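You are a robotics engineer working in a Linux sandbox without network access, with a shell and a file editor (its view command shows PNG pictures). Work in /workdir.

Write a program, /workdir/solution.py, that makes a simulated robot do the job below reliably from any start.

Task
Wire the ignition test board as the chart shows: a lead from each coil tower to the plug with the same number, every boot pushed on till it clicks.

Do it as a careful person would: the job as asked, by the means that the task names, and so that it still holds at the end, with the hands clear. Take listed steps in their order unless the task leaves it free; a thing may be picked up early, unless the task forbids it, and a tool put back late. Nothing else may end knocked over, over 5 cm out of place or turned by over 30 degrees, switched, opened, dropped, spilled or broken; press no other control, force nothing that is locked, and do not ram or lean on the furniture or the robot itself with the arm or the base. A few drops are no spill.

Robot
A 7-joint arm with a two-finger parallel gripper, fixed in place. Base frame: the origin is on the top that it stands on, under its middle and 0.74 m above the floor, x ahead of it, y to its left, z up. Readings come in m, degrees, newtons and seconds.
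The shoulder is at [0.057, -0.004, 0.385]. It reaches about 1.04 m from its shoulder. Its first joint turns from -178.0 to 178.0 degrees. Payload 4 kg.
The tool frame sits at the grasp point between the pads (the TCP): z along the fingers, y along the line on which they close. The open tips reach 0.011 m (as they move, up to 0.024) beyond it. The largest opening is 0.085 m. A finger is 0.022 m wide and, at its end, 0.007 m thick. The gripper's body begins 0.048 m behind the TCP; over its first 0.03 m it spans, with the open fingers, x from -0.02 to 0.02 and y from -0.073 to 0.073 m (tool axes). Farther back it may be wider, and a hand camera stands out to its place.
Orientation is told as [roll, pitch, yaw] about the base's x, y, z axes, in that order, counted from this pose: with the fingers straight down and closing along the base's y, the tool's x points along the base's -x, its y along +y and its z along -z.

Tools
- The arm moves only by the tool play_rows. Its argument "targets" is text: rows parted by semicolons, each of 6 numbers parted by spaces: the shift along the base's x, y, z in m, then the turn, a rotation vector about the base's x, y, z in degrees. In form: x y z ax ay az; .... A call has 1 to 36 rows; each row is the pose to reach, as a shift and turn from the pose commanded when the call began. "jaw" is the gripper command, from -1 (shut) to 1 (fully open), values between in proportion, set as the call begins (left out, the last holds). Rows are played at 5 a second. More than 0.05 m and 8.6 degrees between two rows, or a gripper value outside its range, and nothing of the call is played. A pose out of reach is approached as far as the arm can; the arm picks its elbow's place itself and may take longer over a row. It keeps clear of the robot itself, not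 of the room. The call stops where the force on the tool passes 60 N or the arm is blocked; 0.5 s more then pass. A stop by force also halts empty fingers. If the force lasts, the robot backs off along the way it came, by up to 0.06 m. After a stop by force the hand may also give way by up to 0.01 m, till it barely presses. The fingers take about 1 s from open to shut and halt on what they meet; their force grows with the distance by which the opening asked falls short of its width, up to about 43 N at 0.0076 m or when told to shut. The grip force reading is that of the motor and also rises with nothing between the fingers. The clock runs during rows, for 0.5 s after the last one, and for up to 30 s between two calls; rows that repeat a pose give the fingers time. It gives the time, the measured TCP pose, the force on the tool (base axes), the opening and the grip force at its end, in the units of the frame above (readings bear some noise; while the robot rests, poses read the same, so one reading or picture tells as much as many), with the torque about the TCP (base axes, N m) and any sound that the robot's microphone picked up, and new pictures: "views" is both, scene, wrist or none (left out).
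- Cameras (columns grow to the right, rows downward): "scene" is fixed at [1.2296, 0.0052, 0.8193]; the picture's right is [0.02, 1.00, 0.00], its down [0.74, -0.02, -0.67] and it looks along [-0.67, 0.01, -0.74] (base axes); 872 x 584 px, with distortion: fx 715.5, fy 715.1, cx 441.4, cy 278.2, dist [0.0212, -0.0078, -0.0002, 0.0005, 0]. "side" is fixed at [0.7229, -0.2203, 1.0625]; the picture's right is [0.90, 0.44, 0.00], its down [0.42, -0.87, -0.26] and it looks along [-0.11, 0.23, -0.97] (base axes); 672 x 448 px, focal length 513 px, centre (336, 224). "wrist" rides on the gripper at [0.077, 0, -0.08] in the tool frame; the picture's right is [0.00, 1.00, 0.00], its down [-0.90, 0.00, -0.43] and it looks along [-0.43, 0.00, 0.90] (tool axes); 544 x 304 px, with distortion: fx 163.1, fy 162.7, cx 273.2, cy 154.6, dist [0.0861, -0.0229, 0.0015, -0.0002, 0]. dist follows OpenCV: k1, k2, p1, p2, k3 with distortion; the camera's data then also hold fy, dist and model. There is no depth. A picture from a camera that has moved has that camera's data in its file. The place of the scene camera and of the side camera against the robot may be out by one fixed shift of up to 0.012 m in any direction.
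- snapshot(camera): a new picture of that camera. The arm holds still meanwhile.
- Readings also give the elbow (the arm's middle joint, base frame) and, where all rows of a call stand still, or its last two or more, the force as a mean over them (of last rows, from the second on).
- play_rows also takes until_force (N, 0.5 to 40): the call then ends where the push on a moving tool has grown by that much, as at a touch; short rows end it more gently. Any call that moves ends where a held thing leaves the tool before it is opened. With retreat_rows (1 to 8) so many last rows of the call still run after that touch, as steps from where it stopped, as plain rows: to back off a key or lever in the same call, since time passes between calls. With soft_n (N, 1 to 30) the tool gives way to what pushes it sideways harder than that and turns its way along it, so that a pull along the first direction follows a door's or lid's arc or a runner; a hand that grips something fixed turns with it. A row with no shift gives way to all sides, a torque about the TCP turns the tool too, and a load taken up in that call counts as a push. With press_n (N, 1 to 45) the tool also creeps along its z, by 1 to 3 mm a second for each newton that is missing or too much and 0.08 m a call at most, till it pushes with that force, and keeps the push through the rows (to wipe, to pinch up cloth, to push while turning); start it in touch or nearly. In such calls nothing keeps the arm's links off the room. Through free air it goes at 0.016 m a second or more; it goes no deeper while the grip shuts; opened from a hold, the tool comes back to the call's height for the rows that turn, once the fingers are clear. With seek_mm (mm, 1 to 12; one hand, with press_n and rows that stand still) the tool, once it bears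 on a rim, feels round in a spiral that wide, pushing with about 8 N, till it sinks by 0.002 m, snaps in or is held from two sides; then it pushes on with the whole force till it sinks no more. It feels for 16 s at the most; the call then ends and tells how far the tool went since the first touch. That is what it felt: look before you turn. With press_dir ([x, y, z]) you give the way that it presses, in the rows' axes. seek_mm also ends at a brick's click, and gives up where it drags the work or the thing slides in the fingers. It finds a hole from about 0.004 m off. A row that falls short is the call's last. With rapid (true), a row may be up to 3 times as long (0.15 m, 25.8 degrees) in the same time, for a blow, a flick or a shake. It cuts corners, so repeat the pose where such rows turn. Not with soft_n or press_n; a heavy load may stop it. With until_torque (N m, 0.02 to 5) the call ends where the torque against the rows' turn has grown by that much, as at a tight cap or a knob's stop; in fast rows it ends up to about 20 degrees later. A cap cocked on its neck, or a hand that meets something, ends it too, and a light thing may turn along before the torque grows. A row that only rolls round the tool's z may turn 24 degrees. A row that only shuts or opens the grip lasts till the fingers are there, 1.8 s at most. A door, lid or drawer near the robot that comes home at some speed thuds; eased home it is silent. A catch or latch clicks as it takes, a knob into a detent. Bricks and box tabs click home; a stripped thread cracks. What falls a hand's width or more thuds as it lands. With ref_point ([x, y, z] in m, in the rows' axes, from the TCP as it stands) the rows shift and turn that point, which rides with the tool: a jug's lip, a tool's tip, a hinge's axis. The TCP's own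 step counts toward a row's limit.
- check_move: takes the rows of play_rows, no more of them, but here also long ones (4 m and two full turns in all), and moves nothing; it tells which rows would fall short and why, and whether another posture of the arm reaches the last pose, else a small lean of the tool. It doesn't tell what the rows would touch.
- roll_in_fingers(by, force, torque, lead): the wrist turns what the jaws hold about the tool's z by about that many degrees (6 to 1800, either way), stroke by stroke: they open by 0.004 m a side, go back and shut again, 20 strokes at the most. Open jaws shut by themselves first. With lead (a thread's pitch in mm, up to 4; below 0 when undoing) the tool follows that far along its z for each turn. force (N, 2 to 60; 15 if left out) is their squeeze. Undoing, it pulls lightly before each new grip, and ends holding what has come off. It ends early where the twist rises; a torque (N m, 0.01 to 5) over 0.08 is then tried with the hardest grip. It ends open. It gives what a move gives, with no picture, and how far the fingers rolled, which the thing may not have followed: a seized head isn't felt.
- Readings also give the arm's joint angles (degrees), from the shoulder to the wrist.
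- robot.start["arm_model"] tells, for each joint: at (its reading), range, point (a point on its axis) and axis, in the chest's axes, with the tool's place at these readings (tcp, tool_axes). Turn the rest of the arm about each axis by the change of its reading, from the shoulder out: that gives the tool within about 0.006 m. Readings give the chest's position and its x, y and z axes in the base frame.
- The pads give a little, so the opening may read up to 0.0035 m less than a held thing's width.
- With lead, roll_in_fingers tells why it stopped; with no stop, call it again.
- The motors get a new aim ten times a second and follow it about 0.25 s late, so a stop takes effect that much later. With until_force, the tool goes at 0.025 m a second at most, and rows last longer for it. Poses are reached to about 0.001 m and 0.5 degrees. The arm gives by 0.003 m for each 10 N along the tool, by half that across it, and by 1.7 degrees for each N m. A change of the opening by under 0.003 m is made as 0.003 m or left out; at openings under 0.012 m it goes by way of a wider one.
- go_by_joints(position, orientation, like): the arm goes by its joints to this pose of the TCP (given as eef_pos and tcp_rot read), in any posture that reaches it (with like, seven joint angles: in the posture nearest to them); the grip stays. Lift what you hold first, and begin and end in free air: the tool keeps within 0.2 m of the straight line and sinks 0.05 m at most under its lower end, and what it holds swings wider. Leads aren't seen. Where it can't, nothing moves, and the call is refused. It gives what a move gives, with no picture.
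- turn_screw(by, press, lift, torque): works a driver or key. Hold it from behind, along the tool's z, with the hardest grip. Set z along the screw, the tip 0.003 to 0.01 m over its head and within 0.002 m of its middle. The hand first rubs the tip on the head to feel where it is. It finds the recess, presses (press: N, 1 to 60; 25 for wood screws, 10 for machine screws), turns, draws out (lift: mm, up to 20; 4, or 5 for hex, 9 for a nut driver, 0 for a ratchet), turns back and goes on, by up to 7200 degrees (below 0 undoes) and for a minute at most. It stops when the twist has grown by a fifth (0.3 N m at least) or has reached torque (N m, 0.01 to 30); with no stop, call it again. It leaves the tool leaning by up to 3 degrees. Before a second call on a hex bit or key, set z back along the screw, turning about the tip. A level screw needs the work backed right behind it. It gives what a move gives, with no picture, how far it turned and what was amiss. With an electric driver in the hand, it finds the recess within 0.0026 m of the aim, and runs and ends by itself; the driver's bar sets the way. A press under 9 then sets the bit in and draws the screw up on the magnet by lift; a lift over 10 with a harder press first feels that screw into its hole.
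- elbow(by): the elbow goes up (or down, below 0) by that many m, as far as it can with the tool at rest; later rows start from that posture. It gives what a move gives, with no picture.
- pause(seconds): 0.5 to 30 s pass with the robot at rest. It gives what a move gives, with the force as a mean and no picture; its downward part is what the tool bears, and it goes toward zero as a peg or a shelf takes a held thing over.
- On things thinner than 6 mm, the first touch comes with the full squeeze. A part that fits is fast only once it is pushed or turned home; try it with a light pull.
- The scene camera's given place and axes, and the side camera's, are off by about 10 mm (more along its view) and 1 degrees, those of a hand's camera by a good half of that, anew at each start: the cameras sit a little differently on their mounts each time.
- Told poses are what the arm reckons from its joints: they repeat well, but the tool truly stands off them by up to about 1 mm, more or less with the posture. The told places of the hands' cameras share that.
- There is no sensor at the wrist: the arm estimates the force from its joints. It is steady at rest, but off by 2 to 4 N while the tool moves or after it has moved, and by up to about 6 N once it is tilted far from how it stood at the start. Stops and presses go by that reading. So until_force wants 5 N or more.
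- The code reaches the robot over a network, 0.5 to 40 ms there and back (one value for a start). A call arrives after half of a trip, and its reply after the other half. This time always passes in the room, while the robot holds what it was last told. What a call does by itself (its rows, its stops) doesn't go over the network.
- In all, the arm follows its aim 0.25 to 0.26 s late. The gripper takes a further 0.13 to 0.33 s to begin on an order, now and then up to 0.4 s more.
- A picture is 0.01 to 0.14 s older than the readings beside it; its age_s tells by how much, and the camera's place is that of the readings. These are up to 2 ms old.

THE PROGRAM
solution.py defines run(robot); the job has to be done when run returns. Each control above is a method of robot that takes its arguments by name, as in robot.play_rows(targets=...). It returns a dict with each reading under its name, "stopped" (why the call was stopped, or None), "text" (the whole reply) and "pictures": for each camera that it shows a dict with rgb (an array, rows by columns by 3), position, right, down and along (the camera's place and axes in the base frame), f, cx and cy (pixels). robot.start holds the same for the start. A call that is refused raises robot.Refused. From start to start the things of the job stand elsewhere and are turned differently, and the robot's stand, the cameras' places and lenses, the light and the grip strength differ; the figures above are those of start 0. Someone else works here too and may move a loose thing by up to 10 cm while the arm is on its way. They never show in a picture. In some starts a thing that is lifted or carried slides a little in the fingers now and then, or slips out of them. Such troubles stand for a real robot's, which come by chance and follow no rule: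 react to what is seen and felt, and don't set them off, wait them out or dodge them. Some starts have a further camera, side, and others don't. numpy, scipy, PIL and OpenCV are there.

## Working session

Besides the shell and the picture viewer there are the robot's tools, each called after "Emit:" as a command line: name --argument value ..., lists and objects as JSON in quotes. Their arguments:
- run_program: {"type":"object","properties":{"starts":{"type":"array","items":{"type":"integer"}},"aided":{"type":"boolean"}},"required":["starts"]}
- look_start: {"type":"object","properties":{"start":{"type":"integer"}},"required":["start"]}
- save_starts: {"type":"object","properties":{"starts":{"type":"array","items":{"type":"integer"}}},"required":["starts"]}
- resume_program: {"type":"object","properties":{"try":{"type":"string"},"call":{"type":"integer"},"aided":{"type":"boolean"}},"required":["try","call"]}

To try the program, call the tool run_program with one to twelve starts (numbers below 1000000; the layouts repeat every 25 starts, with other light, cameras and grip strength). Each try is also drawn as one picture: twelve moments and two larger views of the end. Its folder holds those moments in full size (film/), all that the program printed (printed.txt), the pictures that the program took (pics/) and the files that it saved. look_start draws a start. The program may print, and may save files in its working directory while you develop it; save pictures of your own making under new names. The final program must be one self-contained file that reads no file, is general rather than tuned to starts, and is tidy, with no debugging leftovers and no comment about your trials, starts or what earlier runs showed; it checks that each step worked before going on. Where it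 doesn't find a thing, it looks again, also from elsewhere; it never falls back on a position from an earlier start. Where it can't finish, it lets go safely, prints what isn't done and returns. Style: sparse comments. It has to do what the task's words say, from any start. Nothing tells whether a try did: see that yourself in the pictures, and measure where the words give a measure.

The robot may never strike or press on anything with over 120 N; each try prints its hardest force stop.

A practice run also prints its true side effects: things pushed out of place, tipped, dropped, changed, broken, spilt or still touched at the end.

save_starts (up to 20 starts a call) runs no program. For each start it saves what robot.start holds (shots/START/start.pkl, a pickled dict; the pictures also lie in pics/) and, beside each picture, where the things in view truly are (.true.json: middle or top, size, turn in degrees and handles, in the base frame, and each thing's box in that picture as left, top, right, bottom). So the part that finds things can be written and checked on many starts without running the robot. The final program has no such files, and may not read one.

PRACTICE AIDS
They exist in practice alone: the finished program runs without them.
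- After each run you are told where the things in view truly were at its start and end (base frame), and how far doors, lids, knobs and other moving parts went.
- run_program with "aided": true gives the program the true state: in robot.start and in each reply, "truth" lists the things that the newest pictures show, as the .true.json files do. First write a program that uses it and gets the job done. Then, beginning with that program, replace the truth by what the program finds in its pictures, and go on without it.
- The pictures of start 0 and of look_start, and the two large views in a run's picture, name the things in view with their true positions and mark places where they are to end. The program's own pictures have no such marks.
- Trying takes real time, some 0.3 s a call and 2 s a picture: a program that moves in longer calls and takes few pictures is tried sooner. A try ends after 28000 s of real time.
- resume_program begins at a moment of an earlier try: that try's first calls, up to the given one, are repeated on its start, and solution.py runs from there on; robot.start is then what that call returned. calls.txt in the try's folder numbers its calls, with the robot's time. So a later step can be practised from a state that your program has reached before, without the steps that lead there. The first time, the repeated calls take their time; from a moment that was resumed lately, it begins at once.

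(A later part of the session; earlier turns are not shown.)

```bash
cd /workdir; cat src/3_board.py src/4_leads.py
```

```text
def board_pattern():
    """Points on the board's top faces and the bench around it, with their rough colours."""
    parts = [((-0.2, 0.2, -0.19, 0.09, 0.0), (175, 165, 140)), (PLATE, (55, 80, 105)), (STRAP, (175, 95, 55)),
             (BLOCK, (175, 95, 55)), (RAIL, (160, 160, 160)), (COIL, (45, 45, 45))]
    xy = grid(np.arange(-0.196, 0.2, 0.008), np.arange(-0.188, 0.09, 0.008))
    z, colour = np.zeros(len(xy)), np.zeros((len(xy), 3))
    for (x0, x1, y0, y1, top), rgb in parts:
        inside = (xy[:, 0] > x0) & (xy[:, 0] < x1) & (xy[:, 1] > y0) & (xy[:, 1] < y1)
        z[inside], colour[inside] = top, rgb
    return np.column_stack([xy, z]), np.log(colour + 10)


def chart_pattern():
    """Points on the chart's face, from the middle of its foot, with their rough colours."""
    parts = [((-0.19, 0.135, 0.262, 0.288), 110), ((-0.162, 0.169, 0.045, 0.083), 140),
             ((-0.164, 0.171, 0.019, 0.032), 135), ((0.095, 0.175, 0.16, 0.22), 145),
             ((-0.082, 0.084, 0.133, 0.245), 55)]
    xv = grid(np.arange(-0.2, 0.201, 0.008), np.arange(0.006, 0.295, 0.008))
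    shade = np.full(len(xv), 190.0)
    for (x0, x1, v0, v1), grey in parts:
        shade[(xv[:, 0] > x0) & (xv[:, 0] < x1) & (xv[:, 1] > v0) & (xv[:, 1] < v1)] = grey
    for x in (-0.126, -0.042, 0.042, 0.126):
        shade[norm(xv - [x, 0.066]) < 0.01] = 60
    points = np.column_stack([xv[:, 0], xv[:, 1] * np.sin(CHART_LEAN), xv[:, 1] * np.cos(CHART_LEAN)])
    return points, np.log(np.tile(shade[:, None], 3) + 10)


def likeness(view, image, points, colours):
    """Correlation of the expected with the seen colours, for one set of points or a stack of sets."""
    uv, seen = view.sees(points)
    weight = seen[..., None].astype(np.float32)
    count = np.maximum(weight.sum(-2, keepdims=True), 1)

    def centred(values):
        values = values - 0.6 * values.mean(-1, keepdims=True)
        return (values - (values * weight).sum(-2, keepdims=True) / count) * weight

    a, b = centred(sample(image, uv)), centred(colours)
    match = (a * b).sum((-1, -2)) / np.sqrt((a * a).sum((-1, -2)) * (b * b).sum((-1, -2)) + 1e-9)
    return match * np.sqrt(seen.mean(-1))


def placed(poses, points):
    return points @ transposed(turn(poses[:, 2:] * UP)) + (poses * [1, 1, 0])[:, None]


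def polish(score, start, steps):
    steps = np.asarray(steps, float)
    simplex = np.vstack([np.zeros(len(steps)), np.eye(len(steps))])
    best = minimize(lambda x: -score(start + x * steps), simplex[0], method="Nelder-Mead",
                    options={"initial_simplex": simplex, "xatol": 0.03, "fatol": 1e-4})
    return start + best.x * steps, -best.fun


def best_place(views, pattern, poses):
    """The pose on the bench, out of the given ones and then refined, at which a pattern fits the pictures best."""
    points, colours = pattern
    coarse = [v.log_colour(0.005 * v.focal[0] + 1) for v in views]
    fine = [v.log_colour(1.5) for v in views]

    def score(poses, images, every):
        where = placed(poses, points[::every])
        return np.mean([likeness(v, i, where, colours[::every]) for v, i in zip(views, images)], axis=0)

    scores = np.concatenate([score(part, coarse, 5) for part in np.array_split(poses, len(poses) // 500 + 1)])
    fits = [polish(lambda p: score(p[None], fine, 1)[0], poses[i], (0.01, 0.01, 0.05))
            for i in np.argsort(-scores)[:4]]
    pose, quality = max(fits, key=lambda fit: fit[1])
    return Place(*pose), quality


def find_board(view):
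    """The board's rough place in one picture, searched about the copper-coloured patches."""
    red, green, blue = cv2.split(view.log_colour(1.5))
    copper = cv2.GaussianBlur(red - green + 0.3 * (green - blue), (0, 0), 0.004 * view.focal[0])
    rows, columns = np.nonzero(copper == cv2.dilate(copper, np.ones((15, 15))))
    spots = view.on_level(np.column_stack([columns, rows]), BLOCK[4])
    order = [i for i in np.argsort(-copper[rows, columns]) if norm(spots[i]) < 1.0][:12]
    if not order:
        return None
    yaws = np.radians(np.arange(0, 360, 4))
    middles = (spots[order][:, None] - apply(turn(yaws[:, None] * UP), BRASS[4])).reshape(-1, 3)
    board, quality = best_place([view], board_pattern(), np.column_stack([middles[:, :2], np.tile(yaws, len(order))]))
    return board if quality > 0.3 else None


def find_chart(views, board):
    near = grid(np.arange(-0.24, 0.25, 0.02), np.arange(0.04, 0.33, 0.02), np.radians(np.arange(-40, 41, 8)))
    poses = np.column_stack([board.to_base(near * [1, 1, 0])[:, :2], near[:, 2] + board.yaw])
    return best_place(views, chart_pattern(), poses)


def brass_spots(view):
    red, green, blue = cv2.split(view.log_colour(0.6))
    yellow = np.minimum(red, green + 0.3) - blue - 2 * np.maximum(red - green - 0.4, 0)
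    yellow *= np.exp(0.5 * (green - 5))
    smooth = cv2.GaussianBlur(yellow, (0, 0), 1.3)
    contrast = smooth - cv2.medianBlur(cv2.GaussianBlur(yellow, (0, 0), 5), 5)
    peaks = (contrast == cv2.dilate(contrast, np.ones((11, 11)))) & (contrast > 0.08)
    peaks[:8] = peaks[-8:] = peaks[:, :8] = peaks[:, -8:] = False
    offsets = np.arange(-7, 8)
    spots = []
    for row, column in zip(*np.nonzero(peaks)):
        patch = yellow[row - 7:row + 8, column - 7:column + 8]
        floor = np.median(patch)
        rise = smooth[row, column] - floor
        weight = np.clip(patch - floor - 0.4 * rise, 0, 0.35 * rise)
        total = weight.sum()
        if total > 0 and weight[1:-1, 1:-1].sum() > 0.95 * total:
            spots.append([column + weight.sum(0) @ offsets / total, row + weight.sum(1) @ offsets / total])
    return np.array(spots).reshape(-1, 2)


def calibrate(pictures, board):
    """Solves the hand camera's mounting error and the board's place together, from the brass tips."""
    points, colours = board_pattern()
    images = [View(p).log_colour(2.0) for p in pictures]
    spread = np.array([0.006, 0.006, 0.012, 0.012, 0.012, 0.012])

    def score(x):
        where = Place(*x[3:]).to_base(points[::2])
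        error = np.r_[x[:3], 0, 0, 0]
        return np.mean([likeness(View(p, error), i, where, colours[::2]) for p, i in zip(pictures, images)])

    x, _ = polish(score, np.r_[0, 0, 0, board.pose], (0.006, 0.006, 0.01, 0.01, 0.01, 0.03))
    x = np.r_[x[:3], 0, 0, 0, x[3:]]
    spots = [brass_spots(View(p)) for p in pictures]

    def expected(x):
        where = Place(*x[6:]).to_base(BRASS)
        return np.array([View(p, x[:6]).project(where)[0] for p in pictures])

    for reach in (12, 5, 2):
        uv = expected(x)
        seen = np.full_like(uv, np.inf)
        for i, found in enumerate(spots):
            if len(found):
                seen[i] = found[norm(uv[i][:, None] - found).argmin(1)]
        used = norm(seen - uv) < reach
        if used.sum() < 15 or used[:, 4].sum() < 2:
            return None
        fit = least_squares(lambda x: np.r_[(expected(x) - seen)[used].ravel() / 0.3, x[:6] / spread], x,
                            loss="soft_l1", x_scale=0.01)
        x = fit.x
    return (x[:6], Place(*x[6:])) if np.median(np.abs(fit.fun)) < 1.5 else None


DIGITS = {1: [[(-4, 6), (0, 9), (0, -9)], [(-5, -9), (5, -9)]],
          2: [[(-5, 5), (-3, 8), (0, 9), (4, 7), (4, 3), (-5, -7), (-5, -9), (5, -9)]],
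          3: [[(-5, 6), (0, 9), (4, 7), (4, 3), (-1, 0), (5, -3), (4, -7), (0, -9), (-5, -6)]],
          4: [[(3, -9), (3, 9), (-6, -4), (7, -4)]]}


def read_numbers(views, middles, light):
    """The numbers 1 to 4 that are printed at four places on the board, and the margin of that reading."""
    size = 0.00095 if light else 0.0008
    templates = {}
    for digit, strokes in DIGITS.items():
        canvas = np.zeros((52, 40), np.uint8)
        cv2.polylines(canvas, [np.int32(np.array(s) * [2, -2] + [20, 26]) for s in strokes], False, 255, 6)
        templates[digit] = cv2.GaussianBlur(canvas.astype(np.float32), (0, 0), 2.5)
    down, right = np.mgrid[-32:32, -26:26] * size / 2
    patch = np.stack([right, -down, 0 * down], axis=-1)
    scores = np.zeros((4, 5))
    for view, board in views:
        grey = view.log_colour(0.3).mean(2) * (1 if light else -1)
        for i, middle in enumerate(middles):
            uv, seen = view.project(board.to_base(middle + patch))
            if seen.all():
                for digit, template in templates.items():
                    match = cv2.matchTemplate(sample(grey, uv), template, cv2.TM_CCOEFF_NORMED).max()
                    scores[i, digit] += max(match, 0) ** 3
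    ranked = sorted(itertools.permutations(DIGITS), key=lambda order: -scores[range(4), order].sum())
    return ranked[0], scores[range(4), ranked[0]].sum() - scores[range(4), ranked[1]].sum()
BOOT_RADIUS = {"grey": 0.0105, "black": 0.009}
BOOT_BARREL = {"grey": 0.032, "black": 0.055}
BOOT_LENGTH = {"grey": 0.048, "black": 0.075}
CABLE_LENGTH, CABLE_RADIUS = 0.468, 0.0035
OTHER = {"grey": "black", "black": "grey"}


def widest(image, size):
    return cv2.dilate(image, cv2.getStructuringElement(cv2.MORPH_ELLIPSE, (size, size)))


class Sight(View):
    """A hand camera picture with maps of what looks like cable and like boots."""

    def __init__(self, picture, error, board, opening=FULL_OPENING):
        super().__init__(picture, error)
        self.free = self.free_of_hand(opening)
        bench = grid(np.arange(-0.5, 0.5, 0.01), np.arange(-0.19, 0.08, 0.01), [0])
        uv, weight = self.sees(board.to_base(bench[np.abs(bench[:, 0]) > 0.18]))
        colour = self.log_colour(0.6)
        values = sample(colour, uv[weight > 0]) if (weight > 0).sum() > 30 else colour[::8, ::8].reshape(-1, 3)
        colour -= np.median(values[values[:, 1] >= np.median(values[:, 1])], axis=0)
        light = colour.mean(2)
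        blue = colour[..., 2] - colour[..., :2].mean(2)
        smooth = cv2.GaussianBlur(blue, (0, 0), 0.7)
        peak = widest(smooth, 7)
        thin = ramp(smooth - cv2.morphologyEx(smooth, cv2.MORPH_OPEN, np.ones((25, 25))), 0.1, 0.25)
        cable = ramp(smooth, 0.35, np.maximum(peak, 0.6)) * thin * ramp(light, -1.9, -1.6)
        middle = cv2.GaussianBlur(cable, (0, 0), 1.0) + cv2.GaussianBlur(cable, (0, 0), 2.5)
        self.ridge = (middle / np.maximum(widest(middle, 5), 0.5)) ** 3 * ramp(widest(cable, 5), 0.2, 0.7) * self.free
        black = ramp(light, -0.5, -0.95) * ramp(smooth, 0.5, 0.3)
        grey = ramp(light, -1.0, -0.6) * ramp(smooth, 0.02, 0.08) * ramp(smooth, 0.34, 0.22) * ramp(light, 0.45, 0.25)
        self.maps = np.dstack([light, blue, black, grey]).astype(np.float32)

    def free_of_hand(self, opening):
        R = frame(self.picture["along"], np.asarray(self.picture["right"], float)) @ CAMERA_AXES.T
        spheres = hand_spheres(opening)
        spheres = spheres[spheres[:, 2] > -0.075]
        around = unit(grid(*[(-1, 0, 1)] * 3))
        skin = spheres[:, None, :3] + around * (spheres[:, None, 3:] + 0.0015) - CAMERA_AT
        uv = self.project(skin @ R.T + self.picture["position"])[0]
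        free = np.ones(self.rgb.shape[:2], np.uint8)
        for i, j in zip(*np.nonzero(norm(spheres[:, None, :3] - spheres[:, :3]) < 0.028)):
            if i <= j and spheres[i, 1] * spheres[j, 1] >= 0:
                cv2.fillConvexPoly(free, cv2.convexHull(np.int32(np.vstack([uv[i], uv[j]]))), 0)
        return free.astype(np.float32)

    def sees(self, points):
        """Pixel positions, and a weight that is zero where a point is hidden and falls with its distance."""
        uv, seen = self.project(points)
        return uv, seen * (sample(self.free, uv) > 0.9) * ramp(norm(points - self.position), 0.6, 0.33)


def cable_evidence(sights, points):
    """How well each point lies on a cable's middle line in the pictures that show it, and their number."""
    total = count = 0
    for sight in sights:
        uv, weight = sight.sees(points)
        total, count = total + sample(sight.ridge, uv) * weight, count + weight
    return total / (count + 0.5), count


def cable_cloud(sights, world):
    """Points on the cables, found along the rays through each picture's cable pixels."""
    found = [np.zeros((0, 3))]
    depths = 0.07 * 1.012 ** np.arange(170)
    for sight in sights:
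        rows, columns = np.nonzero(sight.ridge > 0.8)
        if len(rows) == 0:
            continue
        points = sight.position + sight.rays(np.column_stack([columns, rows]))[:, None] * depths[:, None]
        local = world.board.to_local(points)
        possible = (local[..., 2] > np.where(local[..., 1] < -0.2, -0.12, -0.002)) & (local[..., 2] < 0.38)
        possible &= (np.abs(local[..., 0]) < np.where(local[..., 2] < 0.06, 0.62, 0.42)) & (local[..., 1] > -0.42)
        score = np.zeros(possible.shape)
        evidence, count = cable_evidence(sights, points[possible])
        score[possible] = evidence * (count > 2.2)
        points = points[np.arange(len(score)), score.argmax(1)][score.max(1) > 0.45]
        near = points[:, None] + unit(points - sight.position)[:, None] * np.linspace(-0.003, 0.003, 7)[:, None]
        evidence = cable_evidence(sights, near)[0]
        found.append(near[np.arange(len(near)), evidence.argmax(1)][evidence.max(1, initial=0) > 0.55])
    points = np.vstack(found)
    points = points[(world.board_distance(points) > 0) & (world.room_distance(points) > 0.002)]
    _, cell, count = np.unique(np.round(points / 0.003), axis=0, return_inverse=True, return_counts=True)
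    points = np.column_stack([np.bincount(cell.ravel(), points[:, i]) / count for i in range(3)])
    tree = cKDTree(points)
    return points[(tree.query_ball_point(points, 0.008, return_length=True) >= 4)
                  & (tree.query_ball_point(points, 0.02, return_length=True) >= 9)]


class Boot:
    def __init__(self, kind, mouth, axis, quality=1.0):
        self.kind, self.mouth, self.axis, self.quality = kind, mouth, axis, quality
        self.radius = BOOT_RADIUS[kind]
        self.tail = mouth - BOOT_LENGTH[kind] * axis
        self.middle = (mouth + self.tail) / 2

    def distance(self, points):
        ends = self.mouth - 0.6 * self.radius * self.axis, self.tail + 0.012 * self.axis
        return segment_distance(points, *ends) - self.radius

    def shown(self, sights):
        return cable_evidence(sights, np.array([self.mouth, self.tail]))[1].min()

    def evidence(self, sights):
        return boot_evidence(sights, self.kind, self.tail[None], self.axis[None])[0]


def boot_evidence(sights, kind, tails, axes):
    """How well boots with these tails and axes fit the pictures, by their colour, outline and cable."""
    length, barrel, radius = BOOT_LENGTH[kind], BOOT_BARREL[kind], BOOT_RADIUS[kind]
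    stations = np.r_[0.006, 0.011, np.linspace(length - barrel + 0.002, length - 0.003, 5)]
    radii = np.interp(stations, [0, length - barrel], [0.005, radius])[:, None]
    line = tails[:, None] + stations[:, None] * axes[:, None]
    mouths = tails + length * axes
    behind = tails[:, None] - np.array([0.003, 0.007, 0.012])[:, None] * axes[:, None]
    arc = np.radians([-40, 0, 40])[:, None]
    channel = 2 if kind == "black" else 3
    total = count = 0
    for sight in sights:
        ray = line[:, 3] - sight.position
        blur = 1.3 * norm(ray)[:, None, None] / sight.focal[0]
        ray = unit(ray)
        side = unit(np.cross(axes, ray))
        onward = np.cross(ray, side)
        bulge = np.cross(side, axes)
        bulge *= np.where(dot(bulge, onward) < 0, -1, 1)[:, None]
        rim = mouths[:, None] + radius * (np.cos(arc) * bulge[:, None] + np.sin(arc) * side[:, None])
        outline = np.concatenate([line + radii * side[:, None], line - radii * side[:, None], rim], 1)
        outward = np.stack([side] * 7 + [-side] * 7 + [onward] * 3, 1)
        uv, weight = sight.sees(np.concatenate([outline - blur * outward, outline + blur * outward, line, behind], 1))
        values = sample(sight.maps, uv)
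        inside, outside, core = values[:, :17], values[:, 17:34], values[:, 34:41]
        step = inside - outside
        lighter = np.maximum(-step[..., 0], 0) / 0.3 if kind == "black" else np.abs(step[..., 0]) / 0.5
        edge = np.hypot(lighter, step[..., 1] / (0.3 if kind == "black" else 0.12))
        edge = edge / (1 + edge) * (0.4 + 0.6 * inside[..., channel])
        joint = ramp(values[:, 41, 1] - core[:, 0, 1], 0, 0.6)
        score = (0.75 * edge[:, :14].mean(1) + 0.3 * edge[:, 14:].mean(1) + 0.25 * core[..., channel].mean(1)
                 + 0.1 * joint + 0.1 * sample(sight.ridge, uv[:, 41:]).mean(1) - 0.2 * ramp(core[:, :3, 1], 0.4, 0.7).mean(1))
        weight = weight[:, 34:].min(1)
        total, count = total + score * weight, count + weight
    return total / (count + 0.3) * ramp(count, 1.0, 2.2)


def fit_boot(sights, kind, tail, axis, spread=1.0, rounds=12):
    random = np.random.default_rng(0)
    half = BOOT_LENGTH[kind] / 2
    best = np.r_[tail + half * axis, half * axis]
    scale = np.diag([0.003] * 3 + [0.004] * 3) * spread
    for _ in range(rounds):
        tries = np.vstack([best, best + random.normal(size=(90, 6)) @ scale])
        axes = unit(tries[:, 3:])
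        tries[:, 3:] = half * axes
        score = boot_evidence(sights, kind, tries[:, :3] - tries[:, 3:], axes)
        elite = tries[np.argsort(-score)[:14]]
        scale = np.linalg.cholesky(0.6 * np.cov(elite.T) + 0.4 * scale.T @ scale + 1e-9 * np.eye(6)).T
        best = elite[:7].mean(0)
    axis = unit(best[3:])
    return Boot(kind, best[:3] + half * axis, axis, score.max())


def distinct(boots, taken=()):
    """The boots that don't overlap a surer one, or one of those taken."""
    kept = []
    for boot in sorted(boots, key=lambda b: -b.quality):
        if all(min(b.distance(boot.middle), boot.distance(b.middle)) > 0.005 for b in [*kept, *taken]):
            kept.append(boot)
    return kept


def find_boots(sights, cloud, known):
    """The boots at the ends of the cables and at the places where some were before."""
    fits = [fit_boot(sights, b.kind, b.tail, b.axis, 1.0, 6) for b in known]
    if len(cloud) >= 10:
        tangents = np.array([np.linalg.eigh(np.cov(cloud[near].T))[1][:, 2]
                             for near in cKDTree(cloud).query(cloud, 9)[1]])
        axes = np.vstack([tangents, -tangents])
        tails = np.vstack([cloud, cloud]) + 0.002 * axes
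        for kind in BOOT_LENGTH:
            score = boot_evidence(sights, kind, tails, axes)
            for _ in range(12):
                i = score.argmax()
                if score[i] < 0.2:
                    break
                fits.append(fit_boot(sights, kind, tails[i], axes[i], 1.3, 6))
                score[(norm(tails - tails[i]) < 0.012) & (axes @ axes[i] > 0.6)] = 0
    fits = [fit_boot(sights, b.kind, b.tail, b.axis, 0.5) for b in fits if b.quality > 0.42]
    return [b for b in fits if b.quality > 0.66]


def trace(cable, boot, others):
    """Follows the cable from a boot: the likeliest line, and for each other boot the likeliest line that ends there."""
    step, limit = 0.008, 0.0065
    bends = np.vstack([np.zeros(2)] + [size * heading(np.arange(n) * 2 * np.pi / n)[:, :2]
                                       for size, n in ((0.14, 6), (0.3, 8), (0.5, 8))])
    lines, ways, costs = boot.tail[None, None], -boot.axis[None], np.zeros(1)
    joined, sure = {}, None
    for count in range(1, int(1.25 * CABLE_LENGTH / step)):
        across = frame(ways, np.array([0.37, 0.61, 0.7]))[..., :2]
        ways = unit(ways[:, None] + bends @ transposed(across))
        ends = lines[:, None, -1] + step * ways
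        off = np.minimum(cable.query(ends, distance_upper_bound=limit)[0], limit)
        costs = (costs[:, None] + (off / 0.004) ** 2 + 5 * dot(bends, bends)).ravel()
        ends, ways = ends.reshape(-1, 3), ways.reshape(-1, 3)
        order = np.argsort(costs)[:1500]
        cells = np.round(np.hstack([ends[order] / 0.004, ways[order] / 0.4])) @ 1000.0 ** np.arange(-1, 2, 0.5)
        keep = order[np.sort(np.unique(cells, return_index=True)[1])[:160]]
        lines = np.concatenate([lines[keep // len(bends)], ends[keep, None]], 1)
        ways, costs = ways[keep], costs[keep]
        if count <= 8 or (costs[0] < 15 + 0.7 * count and count * step <= CABLE_LENGTH):
            sure = lines[0]
        for other in others:
            miss = norm(lines[:, -1] - other.tail)
            total = costs + (miss / 0.005) ** 2 + 8 * (1 - ways @ other.axis)
            total += ((count * step - CABLE_LENGTH) / 0.02) ** 2
            i = total.argmin()
            if miss[i] < 0.012 and total[i] < joined.get(other, (np.inf,))[0]:
                joined[other] = total[i], lines[i]
    return sure, joined
```

```bash
cd /workdir; cat src/5_world.py
```

```text
def box_distance(points, box, bottom=-1.0):
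    x0, x1, y0, y1, top = box
    low, high = np.array([x0, y0, bottom]), np.array([x1, y1, top])
    out = np.maximum(low - points, points - high)
    return norm(np.maximum(out, 0)) + np.minimum(out.max(-1), 0)


def post_distance(points, centre, radius, top):
    aside = np.hypot(points[..., 0] - centre[0], points[..., 1] - centre[1]) - radius
    above = points[..., 2] - top
    return np.hypot(np.maximum(aside, 0), np.maximum(above, 0)) + np.minimum(np.maximum(aside, above), 0)


def segment_distance(points, a, b):
    share = np.clip(dot(points - a, b - a) / dot(b - a, b - a), 0, 1)
    return norm(points - a - share[..., None] * (b - a))


def blocks_distance(local):
    return np.min([box_distance(local, box) for box in (RAIL, COIL, COIL_EARS, BLOCK)], axis=0)


class World:
    """What is known of the bench: the board, the chart, the boots and the cables."""

    def __init__(self, board, shoulder):
        self.board, self.shoulder = board, shoulder
        self.chart = None
        self.loose, self.seated = [], {}
        self.cloud = np.zeros((0, 3))
        self.lines, self.partner = {}, {}

    @property
    def near(self):
        """The way along the board toward the robot's side."""
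        return self.board.R[:, 0] * np.sign(self.board.to_local(self.shoulder)[0])

    def update(self, sights):
        """Replaces what was known of the part of the bench that these pictures show."""
        evidence, count = cable_evidence(sights, self.cloud)
        fresh = cable_cloud(sights, self)
        stays = (count < 2.2) | (evidence > 0.45)
        if len(fresh):
            stays &= cKDTree(fresh).query(self.cloud)[0] > 0.006
        self.cloud = np.vstack([self.cloud[stays], fresh])
        seated = list(self.seated.values())
        found = distinct(filter(self.may_rest, find_boots(sights, fresh, self.loose)), seated)
        found += distinct([b for b in self.loose if b.shown(sights) < 2.2], seated + found)
        self.loose = found
        self.pair_up()

    def may_rest(self, boot):
        points = self.board.to_local([boot.mouth, boot.middle, boot.tail])
        return min(points[:, 2].min(), blocks_distance(points).min()) > 0.002 and self.room_distance(boot.middle) > 0

    def pair_up(self):
        """Traces the leads; each boot gets its cable's line and, where that was followed through, its partner."""
        wired = {b: self.seated.get((OTHER[kind], number)) for (kind, number), b in self.seated.items()}
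        unwired = self.loose + [b for b, mate in wired.items() if mate is None]
        cable = cKDTree(self.cloud)
        self.lines, self.partner, links = {}, {}, []
        for boot in self.loose + list(wired):
            others = [b for b in unwired if b.kind != boot.kind] if boot in unwired else [wired[boot]]
            self.lines[boot], joined = trace(cable, boot, others)
            links += [(cost, boot, other, line) for other, (cost, line) in joined.items() if cost < 90]
        for _, boot, other, line in sorted(links, key=lambda link: link[0]):
            if boot not in self.partner and other not in self.partner:
                self.partner[boot], self.partner[other] = other, boot
                self.lines[boot], self.lines[other] = line, line[::-1]

    def cable_without(self, line):
        return cKDTree(self.cloud[cKDTree(line).query(self.cloud)[0] > 0.0065])

    def covered(self, boot):
        """From 0 to 1, how surely another lead lies across this one."""
        own, most = self.lines[boot], 0
        for other, line in self.lines.items():
            offset = np.vstack([line, other.middle, other.mouth])[:, None] - own
            rises = offset[(norm(offset[..., :2]) < 0.01) & (np.abs(offset[..., 2]) < 0.03), 2]
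            if other not in (boot, self.partner.get(boot)) and len(rises):
                most = max(most, ramp(rises.mean(), 0, 0.004))
        return most

    def is_far(self, boot):
        return (boot.middle - self.board.origin) @ self.near < 0

    def take_up(self, line):
        """Forgets a lead that has been lifted."""
        self.cloud = self.cable_without(line).data
        self.loose = [b for b in self.loose if norm(line[[0, -1]] - b.tail).min() > 0.013]

    def expect_arch(self, a, b):
        """Adds the cable that should now stand between two points."""
        angle = np.linspace(0, np.pi, 40)[:, None]
        height = 0.8 * np.sqrt(max(CABLE_LENGTH ** 2 - dot(b - a, b - a), 0)) / 2
        arch = a + (b - a) * (1 - np.cos(angle)) / 2 + height * np.sin(angle) * UP
        self.cloud = np.vstack([self.cloud, arch])

    def board_distance(self, points):
        local = self.board.to_local(points)
        distance = box_distance(local, PLATE[:4] + (0.08,))
        near = distance < 0.05
        p = local[near]
        parts = [box_distance(p, PLATE), blocks_distance(p)]
        nearest = np.column_stack([np.abs(np.abs(p[:, 0]) - 0.07), p[:, 1:]])
        parts += [post_distance(nearest, (0.035, PLUGS[0, 1]), *size) for size in ((0.0095, 0.046), (0.0053, 0.079))]
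        parts += [post_distance(np.abs(p), TOWERS[1], *size) for size in ((0.0115, 0.057), (0.007, 0.078))]
        distance[near] = np.min(parts, axis=0)
        return distance

    def room_distance(self, points):
        """Distance from the chart, the wall behind it and the robot's own stand."""
        if self.chart is None:
            chart = box_distance(self.board.to_local(points), (-0.36, 0.36, 0.1, 0.5, 0.28))
        else:
            p = self.chart.to_local(points)
            face = p[..., 2] * np.sin(CHART_LEAN) - p[..., 1] * np.cos(CHART_LEAN)
            box = box_distance(p, (-CHART_HALF_WIDTH, CHART_HALF_WIDTH, 0, CHART_DEPTH, CHART_HEIGHT))
            chart = np.maximum(face, box) - 0.006
        wall = 0.36 - self.board.to_local(points)[..., 1]
        return np.min([chart, wall, box_distance(points, (-0.1, 0.125, -0.125, 0.21, 0.105), 0.06),
                       post_distance(points, (0, 0), 0.1, 0.07), post_distance(points, (0.06, 0), 0.055, 0.45),
                       post_distance(points, (-0.055, 0.17), 0.04, 2.0)], axis=0)

    def boot_distance(self, points, without=()):
        distance = np.ones(points.shape[:-1])
        low = points[..., 2] < 0.25
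        p, nearest = points[low], distance[low]
        for boot in self.loose + list(self.seated.values()):
            if boot not in without:
                near = np.abs(p - boot.middle).max(-1) < 0.13
                nearest[near] = np.minimum(nearest[near], boot.distance(p[near]))
        distance[low] = nearest
        return distance

    def gaps(self, points, radii, without=()):
        """Gap between each sphere and the hard things."""
        return np.min([points[..., 2], self.board_distance(points), self.room_distance(points) - 0.004,
                       self.boot_distance(points, without)], axis=0) - radii

    def ground_cost(self, points, without=()):
        """How bad each point of the bench is as a place for a boot that is to be picked up again."""
        local = self.board.to_local(points)
        reach = norm((points - self.shoulder)[..., :2])
        room = np.min([blocks_distance(local * [1, 1, 0]), self.room_distance(points + 0.07 * UP) - 0.02,
                       self.boot_distance(points + 0.01 * UP, without) + 0.01], axis=0)
        cost = 20 * np.maximum(0.24 - reach, 0) + 30 * np.maximum(reach - 0.58, 0) + 70 * np.maximum(0.055 - room, 0)
        cost += 15 * np.maximum(-0.15 - local[..., 1], 0)
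        on_bench = (local[..., 1] > -0.185) & (np.abs(local[..., 0]) < 0.52)
        return np.where(on_bench & (room > 0.02) & (reach < 0.68), cost, np.inf)


def brushing(points, radii, cable, margin):
    """How badly each set of spheres gets into the cables."""
    depth = np.maximum(margin + radii + CABLE_RADIUS - cable.query(points, distance_upper_bound=0.06 + margin)[0], 0)
    return (depth + 25 * np.maximum(depth - margin, 0) ** 2).sum(-1)


def arm_spheres(kin, q, spheres):
    points = np.concatenate([spheres_at(spheres, *kin.forward(q)[:2]), kin.link_points(q)], -2)
    return points, np.r_[spheres[:, 3], np.full(points.shape[-2] - len(spheres), kin.LINK_RADIUS)]


def best_way(world, kin, start, goal, spheres, cable, heights, hazard=None, without=()):
    """The cost and the postures of the best of a family of ways between two postures."""
    share = np.linspace(0, 1, 25)
    lifts = ramp(np.minimum(share, 1 - share), 0, 0.22)[:, None]
    seeds, places = [], []
    for progress in (share[:, None], ramp(share, 0.14, 0.86)[:, None]):
        line = start + progress * (goal - start)
        curved, axes = kin.forward(line)[:2]
        asides = 0, -0.1 * world.board.R[:, 1], 0.12 * world.near, -0.1 * axes[..., 2]
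        for base, aside, height in itertools.product((curved, curved[0] + progress * (curved[-1] - curved[0])),
                                                     asides, heights):
            seeds.append(line)
            places.append(base + lifts * (aside + np.maximum(height - (base + aside)[:, 2:], 0) * UP))
    seeds, places = np.array(seeds), np.array(places)
    q, error = kin.follow(seeds, places, kin.forward(seeds)[1], 5)
    jumps = np.abs(np.diff(q, axis=1)).max((1, 2))
    good = (error.max(1) < 0.004) & (jumps < 0.2 + np.abs(goal - start).max() / 10)
    q, places = q[good], places[good]
    costs = norm(np.diff(places, axis=1)).sum(1) + 2 * np.minimum(kin.strain(q), 3).mean(1)
    if hazard:
        costs += hazard(places)
    best = np.inf, None
    ends = np.linspace(0, 1, 2 * len(share) - 1)
    for i in np.argsort(costs):
        if costs[i] > best[0] - 0.15:
            break
        way = np.vstack([np.stack([q[i, :-1], (q[i, :-1] + q[i, 1:]) / 2], 1).reshape(-1, 7), goal])
        points, radii = arm_spheres(kin, way, spheres)
        cost = costs[i] + 5 * brushing(points, radii, cable, 0.015).sum()
        if cost < best[0]:
            gap = world.gaps(points, radii, without).min(-1)
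            allowed = np.minimum(gap[0] + 0.08 * ends, gap[-1] + 0.08 * ends[::-1]) - 0.003
            cost += 3 * np.maximum(np.minimum(allowed, 0.04) - gap, 0).sum()
            if cost < best[0] and np.all(gap >= np.minimum(allowed, 0.015)):
                best = cost, way
    return best


def free_way(world, arm, goal):
    return best_way(world, arm.kin, arm.q, goal, hand_spheres(arm.opening), cKDTree(world.cloud),
                    (0, 0.17, 0.25, 0.33, 0.4, 0.48))


def viewpoints(world, arm, random, patch, earlier, rolled, keep_out):
    """Postures from which the hand camera sees a patch (centre, radius, distance, facing) unlike the earlier ones."""
    centre, radius, distance, facing = patch
    count, kin = 3000, arm.kin
    plane = frame(facing, world.board.R[:, 0])
    targets = centre + radius * np.vstack([np.zeros(3), heading(np.arange(6) * np.pi / 3)]) @ plane.T
    slant = np.radians(65) * np.sqrt(random.random((count, 1)))
    away = (np.sin(slant) * heading(random.uniform(0, 2 * np.pi, count)) + np.cos(slant) * UP) @ plane.T
    stretch = random.uniform(0.85, 1.6, count)
    eyes = centre + away * distance * stretch[:, None]
    camera = frame(-away + random.normal(0, 0.3, (count, 3)), heading(random.uniform(0, 2 * np.pi, count)))
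    camera[::2] = turn(random.normal(0, 0.25, (count // 2, 3))) @ arm.R @ CAMERA_AXES
    local = (targets - eyes[:, None]) @ camera
    x, y = np.moveaxis(local[..., :2] / np.maximum(local[..., 2:], 1e-3), -1, 0)
    shown = (np.abs(x) < 1.3) & (y > -0.8) & (y < np.where(np.abs(x) < 0.25, 0.5, 0.18))
    rays = targets + np.linspace(0.15, 0.9, 8)[:, None, None, None] * (eyes[:, None] - targets)
    shown &= np.all(world.room_distance(rays) > np.minimum(world.room_distance(targets), 0.005), axis=0)
    axes = camera @ CAMERA_AXES.T
    positions = eyes - axes @ CAMERA_AT
    cost = 5 * (1 - shown.mean(1)) + 3 * stretch + 0.8 * slant[:, 0] ** 2
    cost += np.maximum(0.8 * norm(rotvec_of(axes @ arm.R.T)), 2.5 * norm(positions - arm.position))
    for view in earlier:
        cost += 6 * np.exp(-(norm(away - unit(view.position - centre)) / 0.38) ** 2)
        cost += rolled * np.exp(-(norm(camera[..., 0] - view.R[:, 0]) / 0.6) ** 2)
    keep = shown[:, 0] & (shown.mean(1) > 0.5)
    q, strain = kin.postures(positions[keep], axes[keep])
    cost = np.where(strain < 1.2, cost[keep, None] + strain + 0.3 * norm(q - arm.q), np.inf)
    q, cost = q[np.arange(len(q)), cost.argmin(1)], cost.min(1, initial=np.inf)
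    order, cable = np.argsort(cost)[:np.isfinite(cost).sum()], cKDTree(world.cloud)
    for first in range(0, len(order), 100):
        batch = q[order[first:first + 100]]
        points, radii = arm_spheres(kin, batch, hand_spheres(FULL_OPENING))
        free = (world.gaps(points, radii).min(-1) > 0.04) & (brushing(points, radii, cable, 0.03) == 0)
        if keep_out:
            free &= (box_distance(world.board.to_local(points), keep_out) - radii).min(-1) > 0
        yield from batch[free]
```

```bash
cd /workdir; cat src/6_plan.py
```

```text
SEAT_DEPTH = {"grey": 0.0175, "black": 0.033}
GRIP_PLACES = {"grey": (0.016, 0.021), "black": (0.024, 0.034, 0.044)}
GRIP_SLANTS = [(np.radians(slant), side) for side, slants in ((1, (15, 25, 35, 45, 52)), (-1, (5, 15, 25)))
               for slant in slants]
CABLE_SLANTS = [(side * np.radians(slant), side) for side in (1, -1) for slant in (-20, 0, 20, 35, 48, 60)]
APPROACH, HOVER, LIFT = 0.06, 0.05, 0.07
# The free boot of a lead that hangs from its other, upright boot is this far aside and below.
HANG_ASIDE, HANG_DROP = 0.1, {"grey": 0.25, "black": 0.2}
TETHER = 0.36


def hand_axes(axis, outward, slant, side):
    """Tool axes for a hold across an axis from one side of it; side 1 has the camera toward the axis' head."""
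    cos, sin = np.cos(slant)[..., None], np.sin(slant)[..., None]
    return frame(sin * axis - cos * outward, np.asarray(side)[..., None] * (cos * axis + sin * outward))


def level(v):
    return unit(v * [1, 1, 0])


def inside_of(line):
    """1 where a line turns to the left, seen from above, and -1 where it turns to the right."""
    steps = np.diff(line, axis=0)
    return np.sign(np.cross(steps[:-1], steps[1:])[:, 2].sum() + 1e-12)


class Grip:
    """Where a boot sits in the tool frame, and the side to which its cable bends."""

    def __init__(self, kind, mouth, axis, bend):
        self.kind, self.mouth, self.axis, self.bend = kind, mouth, axis, bend

    def spheres(self):
        line = self.mouth - np.arange(0.008, BOOT_LENGTH[self.kind], 0.012)[:, None] * self.axis
        return np.vstack([hand_spheres(2 * BOOT_RADIUS[self.kind]),
                          np.column_stack([line, np.full(len(line), BOOT_RADIUS[self.kind])])])

    def upright(self, mouth, yaw):
        """The tool poses that hold the boot upright with its mouth at a point."""
        R = frame(-UP, heading(yaw)) @ frame(self.axis, np.array([0.0, 1.0, 0.0])).T
        return mouth - R @ self.mouth, R


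def reaching(world, kin, position, R, shifts):
    """For each pose its best posture after the last of some shifts, and its worst strain over them all."""
    if len(position) == 0:
        return np.zeros((0, 7)), np.zeros(0)
    q, strain = kin.postures(position, R)
    q, strain = q[np.arange(len(q)), strain.argmin(1)], np.where(np.isfinite(strain.min(1)), 0, np.inf)
    for shift in shifts:
        moved, error = kin.follow(q, position + shift, R, 6)
        clear = world.gaps(kin.link_points(moved), kin.LINK_RADIUS).min(-1) > 0.04
        strain = np.maximum(strain, np.where(clear & (error < 0.001), kin.strain(moved), np.inf))
    return moved, strain


def crowding(world, spheres, points, cable, without, least):
    """The cost of the hand's nearness to other things, over a few stations of each of its moves."""
    gap = world.gaps(points, spheres[:, 3], without)
    body = gap[..., spheres[:, 2] < -0.015].min((1, 2))
    cost = np.where(gap.min((1, 2)) > least, 100 * np.maximum(0.013 - body, 0), np.inf)
    return cost + 10 * brushing(points, spheres[:, 3], cable, 0.004).sum(1)


def insertions(world, kin, grip, seat, cable, without):
    """The ways to push a held boot onto its seat: their costs, turns about the vertical and hovering postures."""
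    yaws = np.radians(np.arange(0, 360, 12))
    position, R = grip.upright(seat, yaws)
    spheres = hand_spheres(2 * BOOT_RADIUS[grip.kind] + 0.01)
    shifts = [-APPROACH * R[..., 2], -0.025 * R[..., 2], 0 * UP, 0.02 * UP, HOVER * UP]
    cost = crowding(world, spheres, np.stack([spheres_at(spheres, position + s, R) for s in shifts], 1), cable, without, 0.001)
    free = np.isfinite(cost)
    q, strain = reaching(world, kin, position[free], R[free], [shifts[0][free], -0.005 * UP, shifts[-1]])
    good = np.isfinite(strain)
    return (cost[free] + strain)[good], yaws[free][good], q[good]


class Grasps:
    """The possible grasps of a round part, out of a set of places on it and slants of the hand."""

    def __init__(self, world, kin, centres, axes, radius, slants, cable, without):
        rolls = np.radians(np.arange(0, 360, 12))
        place, shape, roll = grid(range(len(centres)), range(len(slants)), range(len(rolls))).T
        slant, side = np.array(slants)[shape].T
        across = frame(axes, UP + 1e-3 * world.board.R[:, 0])[place]
        R = hand_axes(axes[place], apply(across, heading(rolls[roll])), slant, side)
        spare = np.array([0.016, 0.009])
        shut, *opened = [hand_spheres(2 * radius + extra) for extra in (0, *spare)]
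        tips = np.vstack([s[s[:, 2] > 0.015] for s in (shut, opened[0])])
        depth = np.full(len(R), 0.014)
        for _ in range(5):
            position = centres[place] - depth[:, None] * R[..., 2]
            depth += np.maximum(0.0012 - world.gaps(spheres_at(tips, position, R), tips[:, 3], without).min(1), 0)
        bite = (tip_reach(2 * radius) - depth) * np.cos(slant) + PAD_HALF_WIDTH * np.abs(np.sin(slant))
        bite -= 0.0048 if radius > CABLE_RADIUS else 0
        keep = np.flatnonzero((bite > 0) & (R[:, 2, 2] < 0.1))
        position, R = (centres[place] - depth[:, None] * R[..., 2])[keep], R[keep]
        costs = []
        for extra, spheres in zip(spare, opened):
            points = np.stack([spheres_at(spheres, position - back * R[..., 2], R) for back in (0, 0.02, APPROACH)]
                              + [spheres_at(shut, position, R)], 1)
            fingers = spheres[:, 2] > -0.015
            caught = brushing(points[:, [0, 3]][..., fingers, :], spheres[fingers, 3], cable, 0.001).sum(1)
            costs.append(crowding(world, spheres, points, cable, without, 0.0005) + 90 * caught + 70 * (spare[0] - extra))
        cost = np.min(costs, axis=0) + 350 * np.maximum(0.0045 - bite[keep], 0)
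        free = np.flatnonzero(np.isfinite(cost))
        q, strain = reaching(world, kin, position[free], R[free], [0 * UP, LIFT * UP, -APPROACH * R[free][..., 2]])
        good = np.isfinite(strain)
        chosen = free[good]
        self.q, self.cost, self.position, self.R = q[good], cost[chosen] + strain[good], position[chosen], R[chosen]
        self.opening = 2 * radius + spare[np.argmin(costs, axis=0)][chosen]
        self.place, self.shape = place[keep][chosen], shape[keep][chosen]

    def grip(self, i, boot, line):
        bend = inside_of(line) * unit(np.cross(boot.axis, UP))
        return Grip(boot.kind, (boot.mouth - self.position[i]) @ self.R[i], boot.axis @ self.R[i], bend @ self.R[i])


def landings(world, seat, without):
    """Open spots on the robot's side for the free boot of a lead that is fixed at this seat, and their costs."""
    angle, length = grid(np.radians(np.arange(0, 360, 10)), np.arange(0.17, 0.31, 0.025)).T
    spots = seat * [1, 1, 0] + length[:, None] * heading(angle)
    inward = spots - 0.05 * heading(angle)
    cost = 0.6 * (world.ground_cost(spots, without) + world.ground_cost(inward, without)) + 60 * (length - 0.21) ** 2
    cost += 25 * np.maximum(0.12 - (spots - world.board.origin) @ world.near, 0)
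    standing = cKDTree(world.cloud[world.cloud[:, 2] > 0.06])
    cost += 25 * brushing(inward[:, None] + np.array([0.08, 0.14, 0.2])[:, None] * UP, 0.03, standing, 0.02)
    best = np.argsort(cost)[:min(40, np.isfinite(cost).sum())]
    return spots[best], cost[best]


def landing_costs(grip, yaws, seat, spots, costs):
    """For each turn of the hand and each spot, the cost of leaving the free boot there."""
    R = grip.upright(seat, yaws)[1]
    toward = level(spots - seat)
    return costs + 1.2 * (1 - level(R @ grip.bend) @ toward.T) + 6 * np.maximum(-level(R[..., 2]) @ toward.T - 0.5, 0)


def plan_pick(world, kin, boot, seat, first, noise):
    """The cost, the grasps and the best one among them for taking a boot to its seat."""
    line = world.lines[boot]
    places = np.array(GRIP_PLACES[boot.kind])[:, None]
    grasps = Grasps(world, kin, boot.mouth - places * boot.axis, np.tile(boot.axis, (len(places), 1)), boot.radius,
                    GRIP_SLANTS, world.cable_without(line[:3]), [boot])
    grasps.cost += noise(len(grasps.cost))
    cable, lead = world.cable_without(line), [boot, world.partner.get(boot)] if first else [boot]
    spots = landings(world, seat, lead) if first else None
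    total = np.full(len(grasps.cost), np.inf)
    for i in np.argsort(grasps.cost):
        if grasps.cost[i] > total.min() - 0.1:
            break
        if np.isfinite(total[i]):
            continue
        costs, yaws, q = insertions(world, kin, grasps.grip(i, boot, line), seat, cable, lead)
        for j in np.flatnonzero((grasps.place == grasps.place[i]) & (grasps.shape == grasps.shape[i])):
            cost = grasps.cost[j] + costs + 0.2 * norm(grasps.q[j] - q)
            if first:
                cost += landing_costs(grasps.grip(j, boot, line), yaws, seat, *spots).min(1, initial=1e3)
            total[j] = cost.min(initial=1e3)
    return (total.min(), grasps, total.argmin()) if total.min(initial=np.inf) < 1e3 else (np.inf, grasps, None)


def hanging_hazard(world, length):
    """The cost of dragging a hanging lead over the bench, or through what stands on it."""
    standing = cKDTree(world.cloud[world.cloud[:, 2] > 0.06])

    def hazard(places):
        column = places[..., None, :] - np.linspace(0.3, 1, 4)[:, None] * length * UP
        cost = 0.6 * brushing(column, 0.04, standing, 0.02).sum(1)
        cost += np.maximum(0.08 - world.room_distance(column), 0).sum((1, 2))
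        cost += 2 * np.maximum(-0.16 - world.board.to_local(places)[..., 1], 0).sum(1)
        return cost + 50 * (norm(np.diff(places[..., :2], axis=1)) * np.maximum(length + 0.06 - places[:, 1:, 2], 0)).sum(1)

    return hazard


def tether_hazard(anchor, length, rise):
    """The cost of pulling a fixed cable taut, less a reward for passing high."""
    def hazard(places):
        stretch = norm(places - anchor)
        return 25 * np.maximum(stretch - np.maximum(length, stretch[:, :1]), 0).sum(1) - rise * places[..., 2].mean(1)

    return hazard


def plan_first_carry(world, kin, start, grip, seat):
    """The way to let a held lead hang over an open spot, the lower pose where its free boot rests, and the hand's turn."""
    cable, spheres, drop = cKDTree(world.cloud), grip.spheres(), HANG_DROP[grip.kind]
    costs, yaws, hovering = insertions(world, kin, grip, seat, cable, [])
    spots, spot_costs = landings(world, seat, [])
    rough = (costs + 0.2 * norm(hovering - start))[:, None] + landing_costs(grip, yaws, seat, spots, spot_costs)
    turn_of, spot_of = np.unravel_index(np.argsort(rough, axis=None)[:80], rough.shape)
    if len(turn_of) == 0:
        return None
    hover, R = grip.upright(seat + HOVER * UP, yaws[turn_of])
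    low = spots[spot_of] - HANG_ASIDE * level(R @ grip.bend) + (drop - 0.03) * UP - R @ grip.mouth
    stations = [hover + share * (low - hover) for share in (0.25, 0.5, 0.75, 1)] + [low + 0.06 * UP, low + 0.13 * UP]
    q, cost = hovering[turn_of], rough[turn_of, spot_of]
    for position in stations:
        q, error = kin.follow(q, position, R, 6)
        points, radii = arm_spheres(kin, q, spheres)
        cost += np.where((error < 0.002) & (world.gaps(points, radii).min(-1) > 0.01), kin.strain(q) / 4, np.inf)
        cost += 6 * brushing(points, radii, cable, 0.008)
    options = [(*best_way(world, kin, start, q[i], spheres, cable, (0.3, 0.38, 0.46), hanging_hazard(world, drop)), i)
               for i in np.argsort(cost)[:4] if np.isfinite(cost[i])]
    _, way, i = min(options, key=lambda option: 0.5 * option[0] + cost[option[2]], default=(0, None, 0))
    return None if way is None else (way, low[i], yaws[turn_of[i]], spots[spot_of[i]])


def plan_second_carry(world, kin, start, grip, seat, anchor):
    """The way for a boot whose lead is fixed at its other end, and the hand's turn at the seat."""
    cable = cKDTree(world.cloud)
    costs, yaws, hovering = insertions(world, kin, grip, seat, cable, [])
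    costs += 0.2 * norm(hovering - start)
    hazard = tether_hazard(anchor, TETHER, 2.0 * len(world.seated))
    options = [(*best_way(world, kin, start, hovering[i], grip.spheres(), cable, (0.17, 0.22, 0.27, 0.32, 0.37), hazard), i)
               for i in np.argsort(costs)[:4]]
    _, way, i = min(options, key=lambda option: 0.5 * option[0] + costs[option[2]], default=(0, None, 0))
    return None if way is None else (way, yaws[i])


def plan_cable_pick(world, kin, line, wanted, noise):
    """Grasps of a cable near a wanted distance along its line: the grasps, the best one and its distance."""
    lengths = np.r_[0, np.cumsum(norm(np.diff(line, axis=0)))]
    seen = cKDTree(world.cloud).query(line)[0] < 0.004
    places = np.array([i for i in range(3, len(line) - 3, 2) if seen[i - 1:i + 2].all() and abs(lengths[i] - wanted) < 0.15])
    if len(places) == 0:
        return None
    centres = np.array([world.cloud[norm(world.cloud - line[i]) < 0.0075].mean(0) for i in places])
    centres[:, 2] = np.maximum(centres[:, 2], CABLE_RADIUS + 0.0005)
    grasps = Grasps(world, kin, centres, unit(line[places + 2] - line[places - 2]), CABLE_RADIUS, CABLE_SLANTS,
                    world.cable_without(line), [])
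    if len(grasps.cost) == 0:
        return None
    cost = grasps.cost + noise(len(grasps.cost)) + 14 * np.abs(lengths[places] - wanted)[grasps.place]
    cost += 3 * np.abs(grasps.R[:, 2, 1]) + 20 * np.maximum(-0.19 - world.board.to_local(centres)[:, 1], 0)[grasps.place]
    return grasps, cost.argmin(), lengths[places][grasps.place[cost.argmin()]]


def parkings(world):
    """Places on the robot's side to lay a lead down: where its boots touch, the way it is laid, and the costs."""
    x, y, angle = grid(np.arange(0.14, 0.47, 0.02), np.arange(-0.18, 0.1, 0.02), np.radians(np.arange(0, 360, 15))).T
    spots = world.board.origin + x[:, None] * world.near + y[:, None] * world.board.R[:, 1]
    ways = heading(angle)
    sides = np.array([-0.025, 0.025])[:, None, None] * np.cross(UP, ways)[:, None, None]
    body = spots[:, None, None] + sides + np.arange(0, 0.29, 0.04)[:, None] * ways[:, None, None]
    local = world.board.to_local(body)
    cost = world.ground_cost(body[:, :, :3]).mean((1, 2)) + 10 * np.maximum(-0.1 - y, 0)
    cost += 25 * brushing(body[:, :, :3], 0.015, cKDTree(world.cloud), 0).sum(1)
    cost += 8 * np.maximum(0.03 - world.boot_distance(body[:, :, 3:] + 0.01 * UP), 0).sum((1, 2))
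    cost += 6 * np.maximum(-0.19 - local[..., 1], 0).sum((1, 2))
    fits = (blocks_distance(local) > 0.01) & (world.room_distance(body + 0.07 * UP) > 0.03) & (local[..., 1] > -0.25)
    cost[~(fits & (np.abs(local[..., 0]) < 0.55)).all((1, 2))] = np.inf
    best = np.argsort(cost)[:min(60, np.isfinite(cost).sum())]
    return spots[best], ways[best], cost[best]


def plan_laying(world, kin, start, spheres, high, low, R, costs, hazard):
    """Out of some pairs of a high and a low pose, the way to the best one's high pose, and its index."""
    if len(costs) == 0:
        return None, 0
    cable = cKDTree(world.cloud)
    q, strain = kin.postures(low, R)
    q, cost = q[np.arange(len(q)), strain.argmin(1)], costs + strain.min(1)
    for share in np.linspace(0, 1, 6):
        q, error = kin.follow(q, low + share * (high - low), R, 6)
        points, radii = arm_spheres(kin, q, spheres)
        cost += np.where((error < 0.002) & (world.gaps(points, radii).min(-1) > 0.004), kin.strain(q) / 4, np.inf)
        cost += 6 * brushing(points, radii, cable, 0.008)
    cost += 0.2 * norm(q - start)
    options = [(*best_way(world, kin, start, q[i], spheres, cable, high[i, 2] + np.array([-0.06, 0, 0.08]), hazard), i)
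               for i in np.argsort(cost)[:4] if np.isfinite(cost[i])]
    return min(options, key=lambda option: 0.5 * option[0] + cost[option[2]], default=(0, None, 0))[1:]
```

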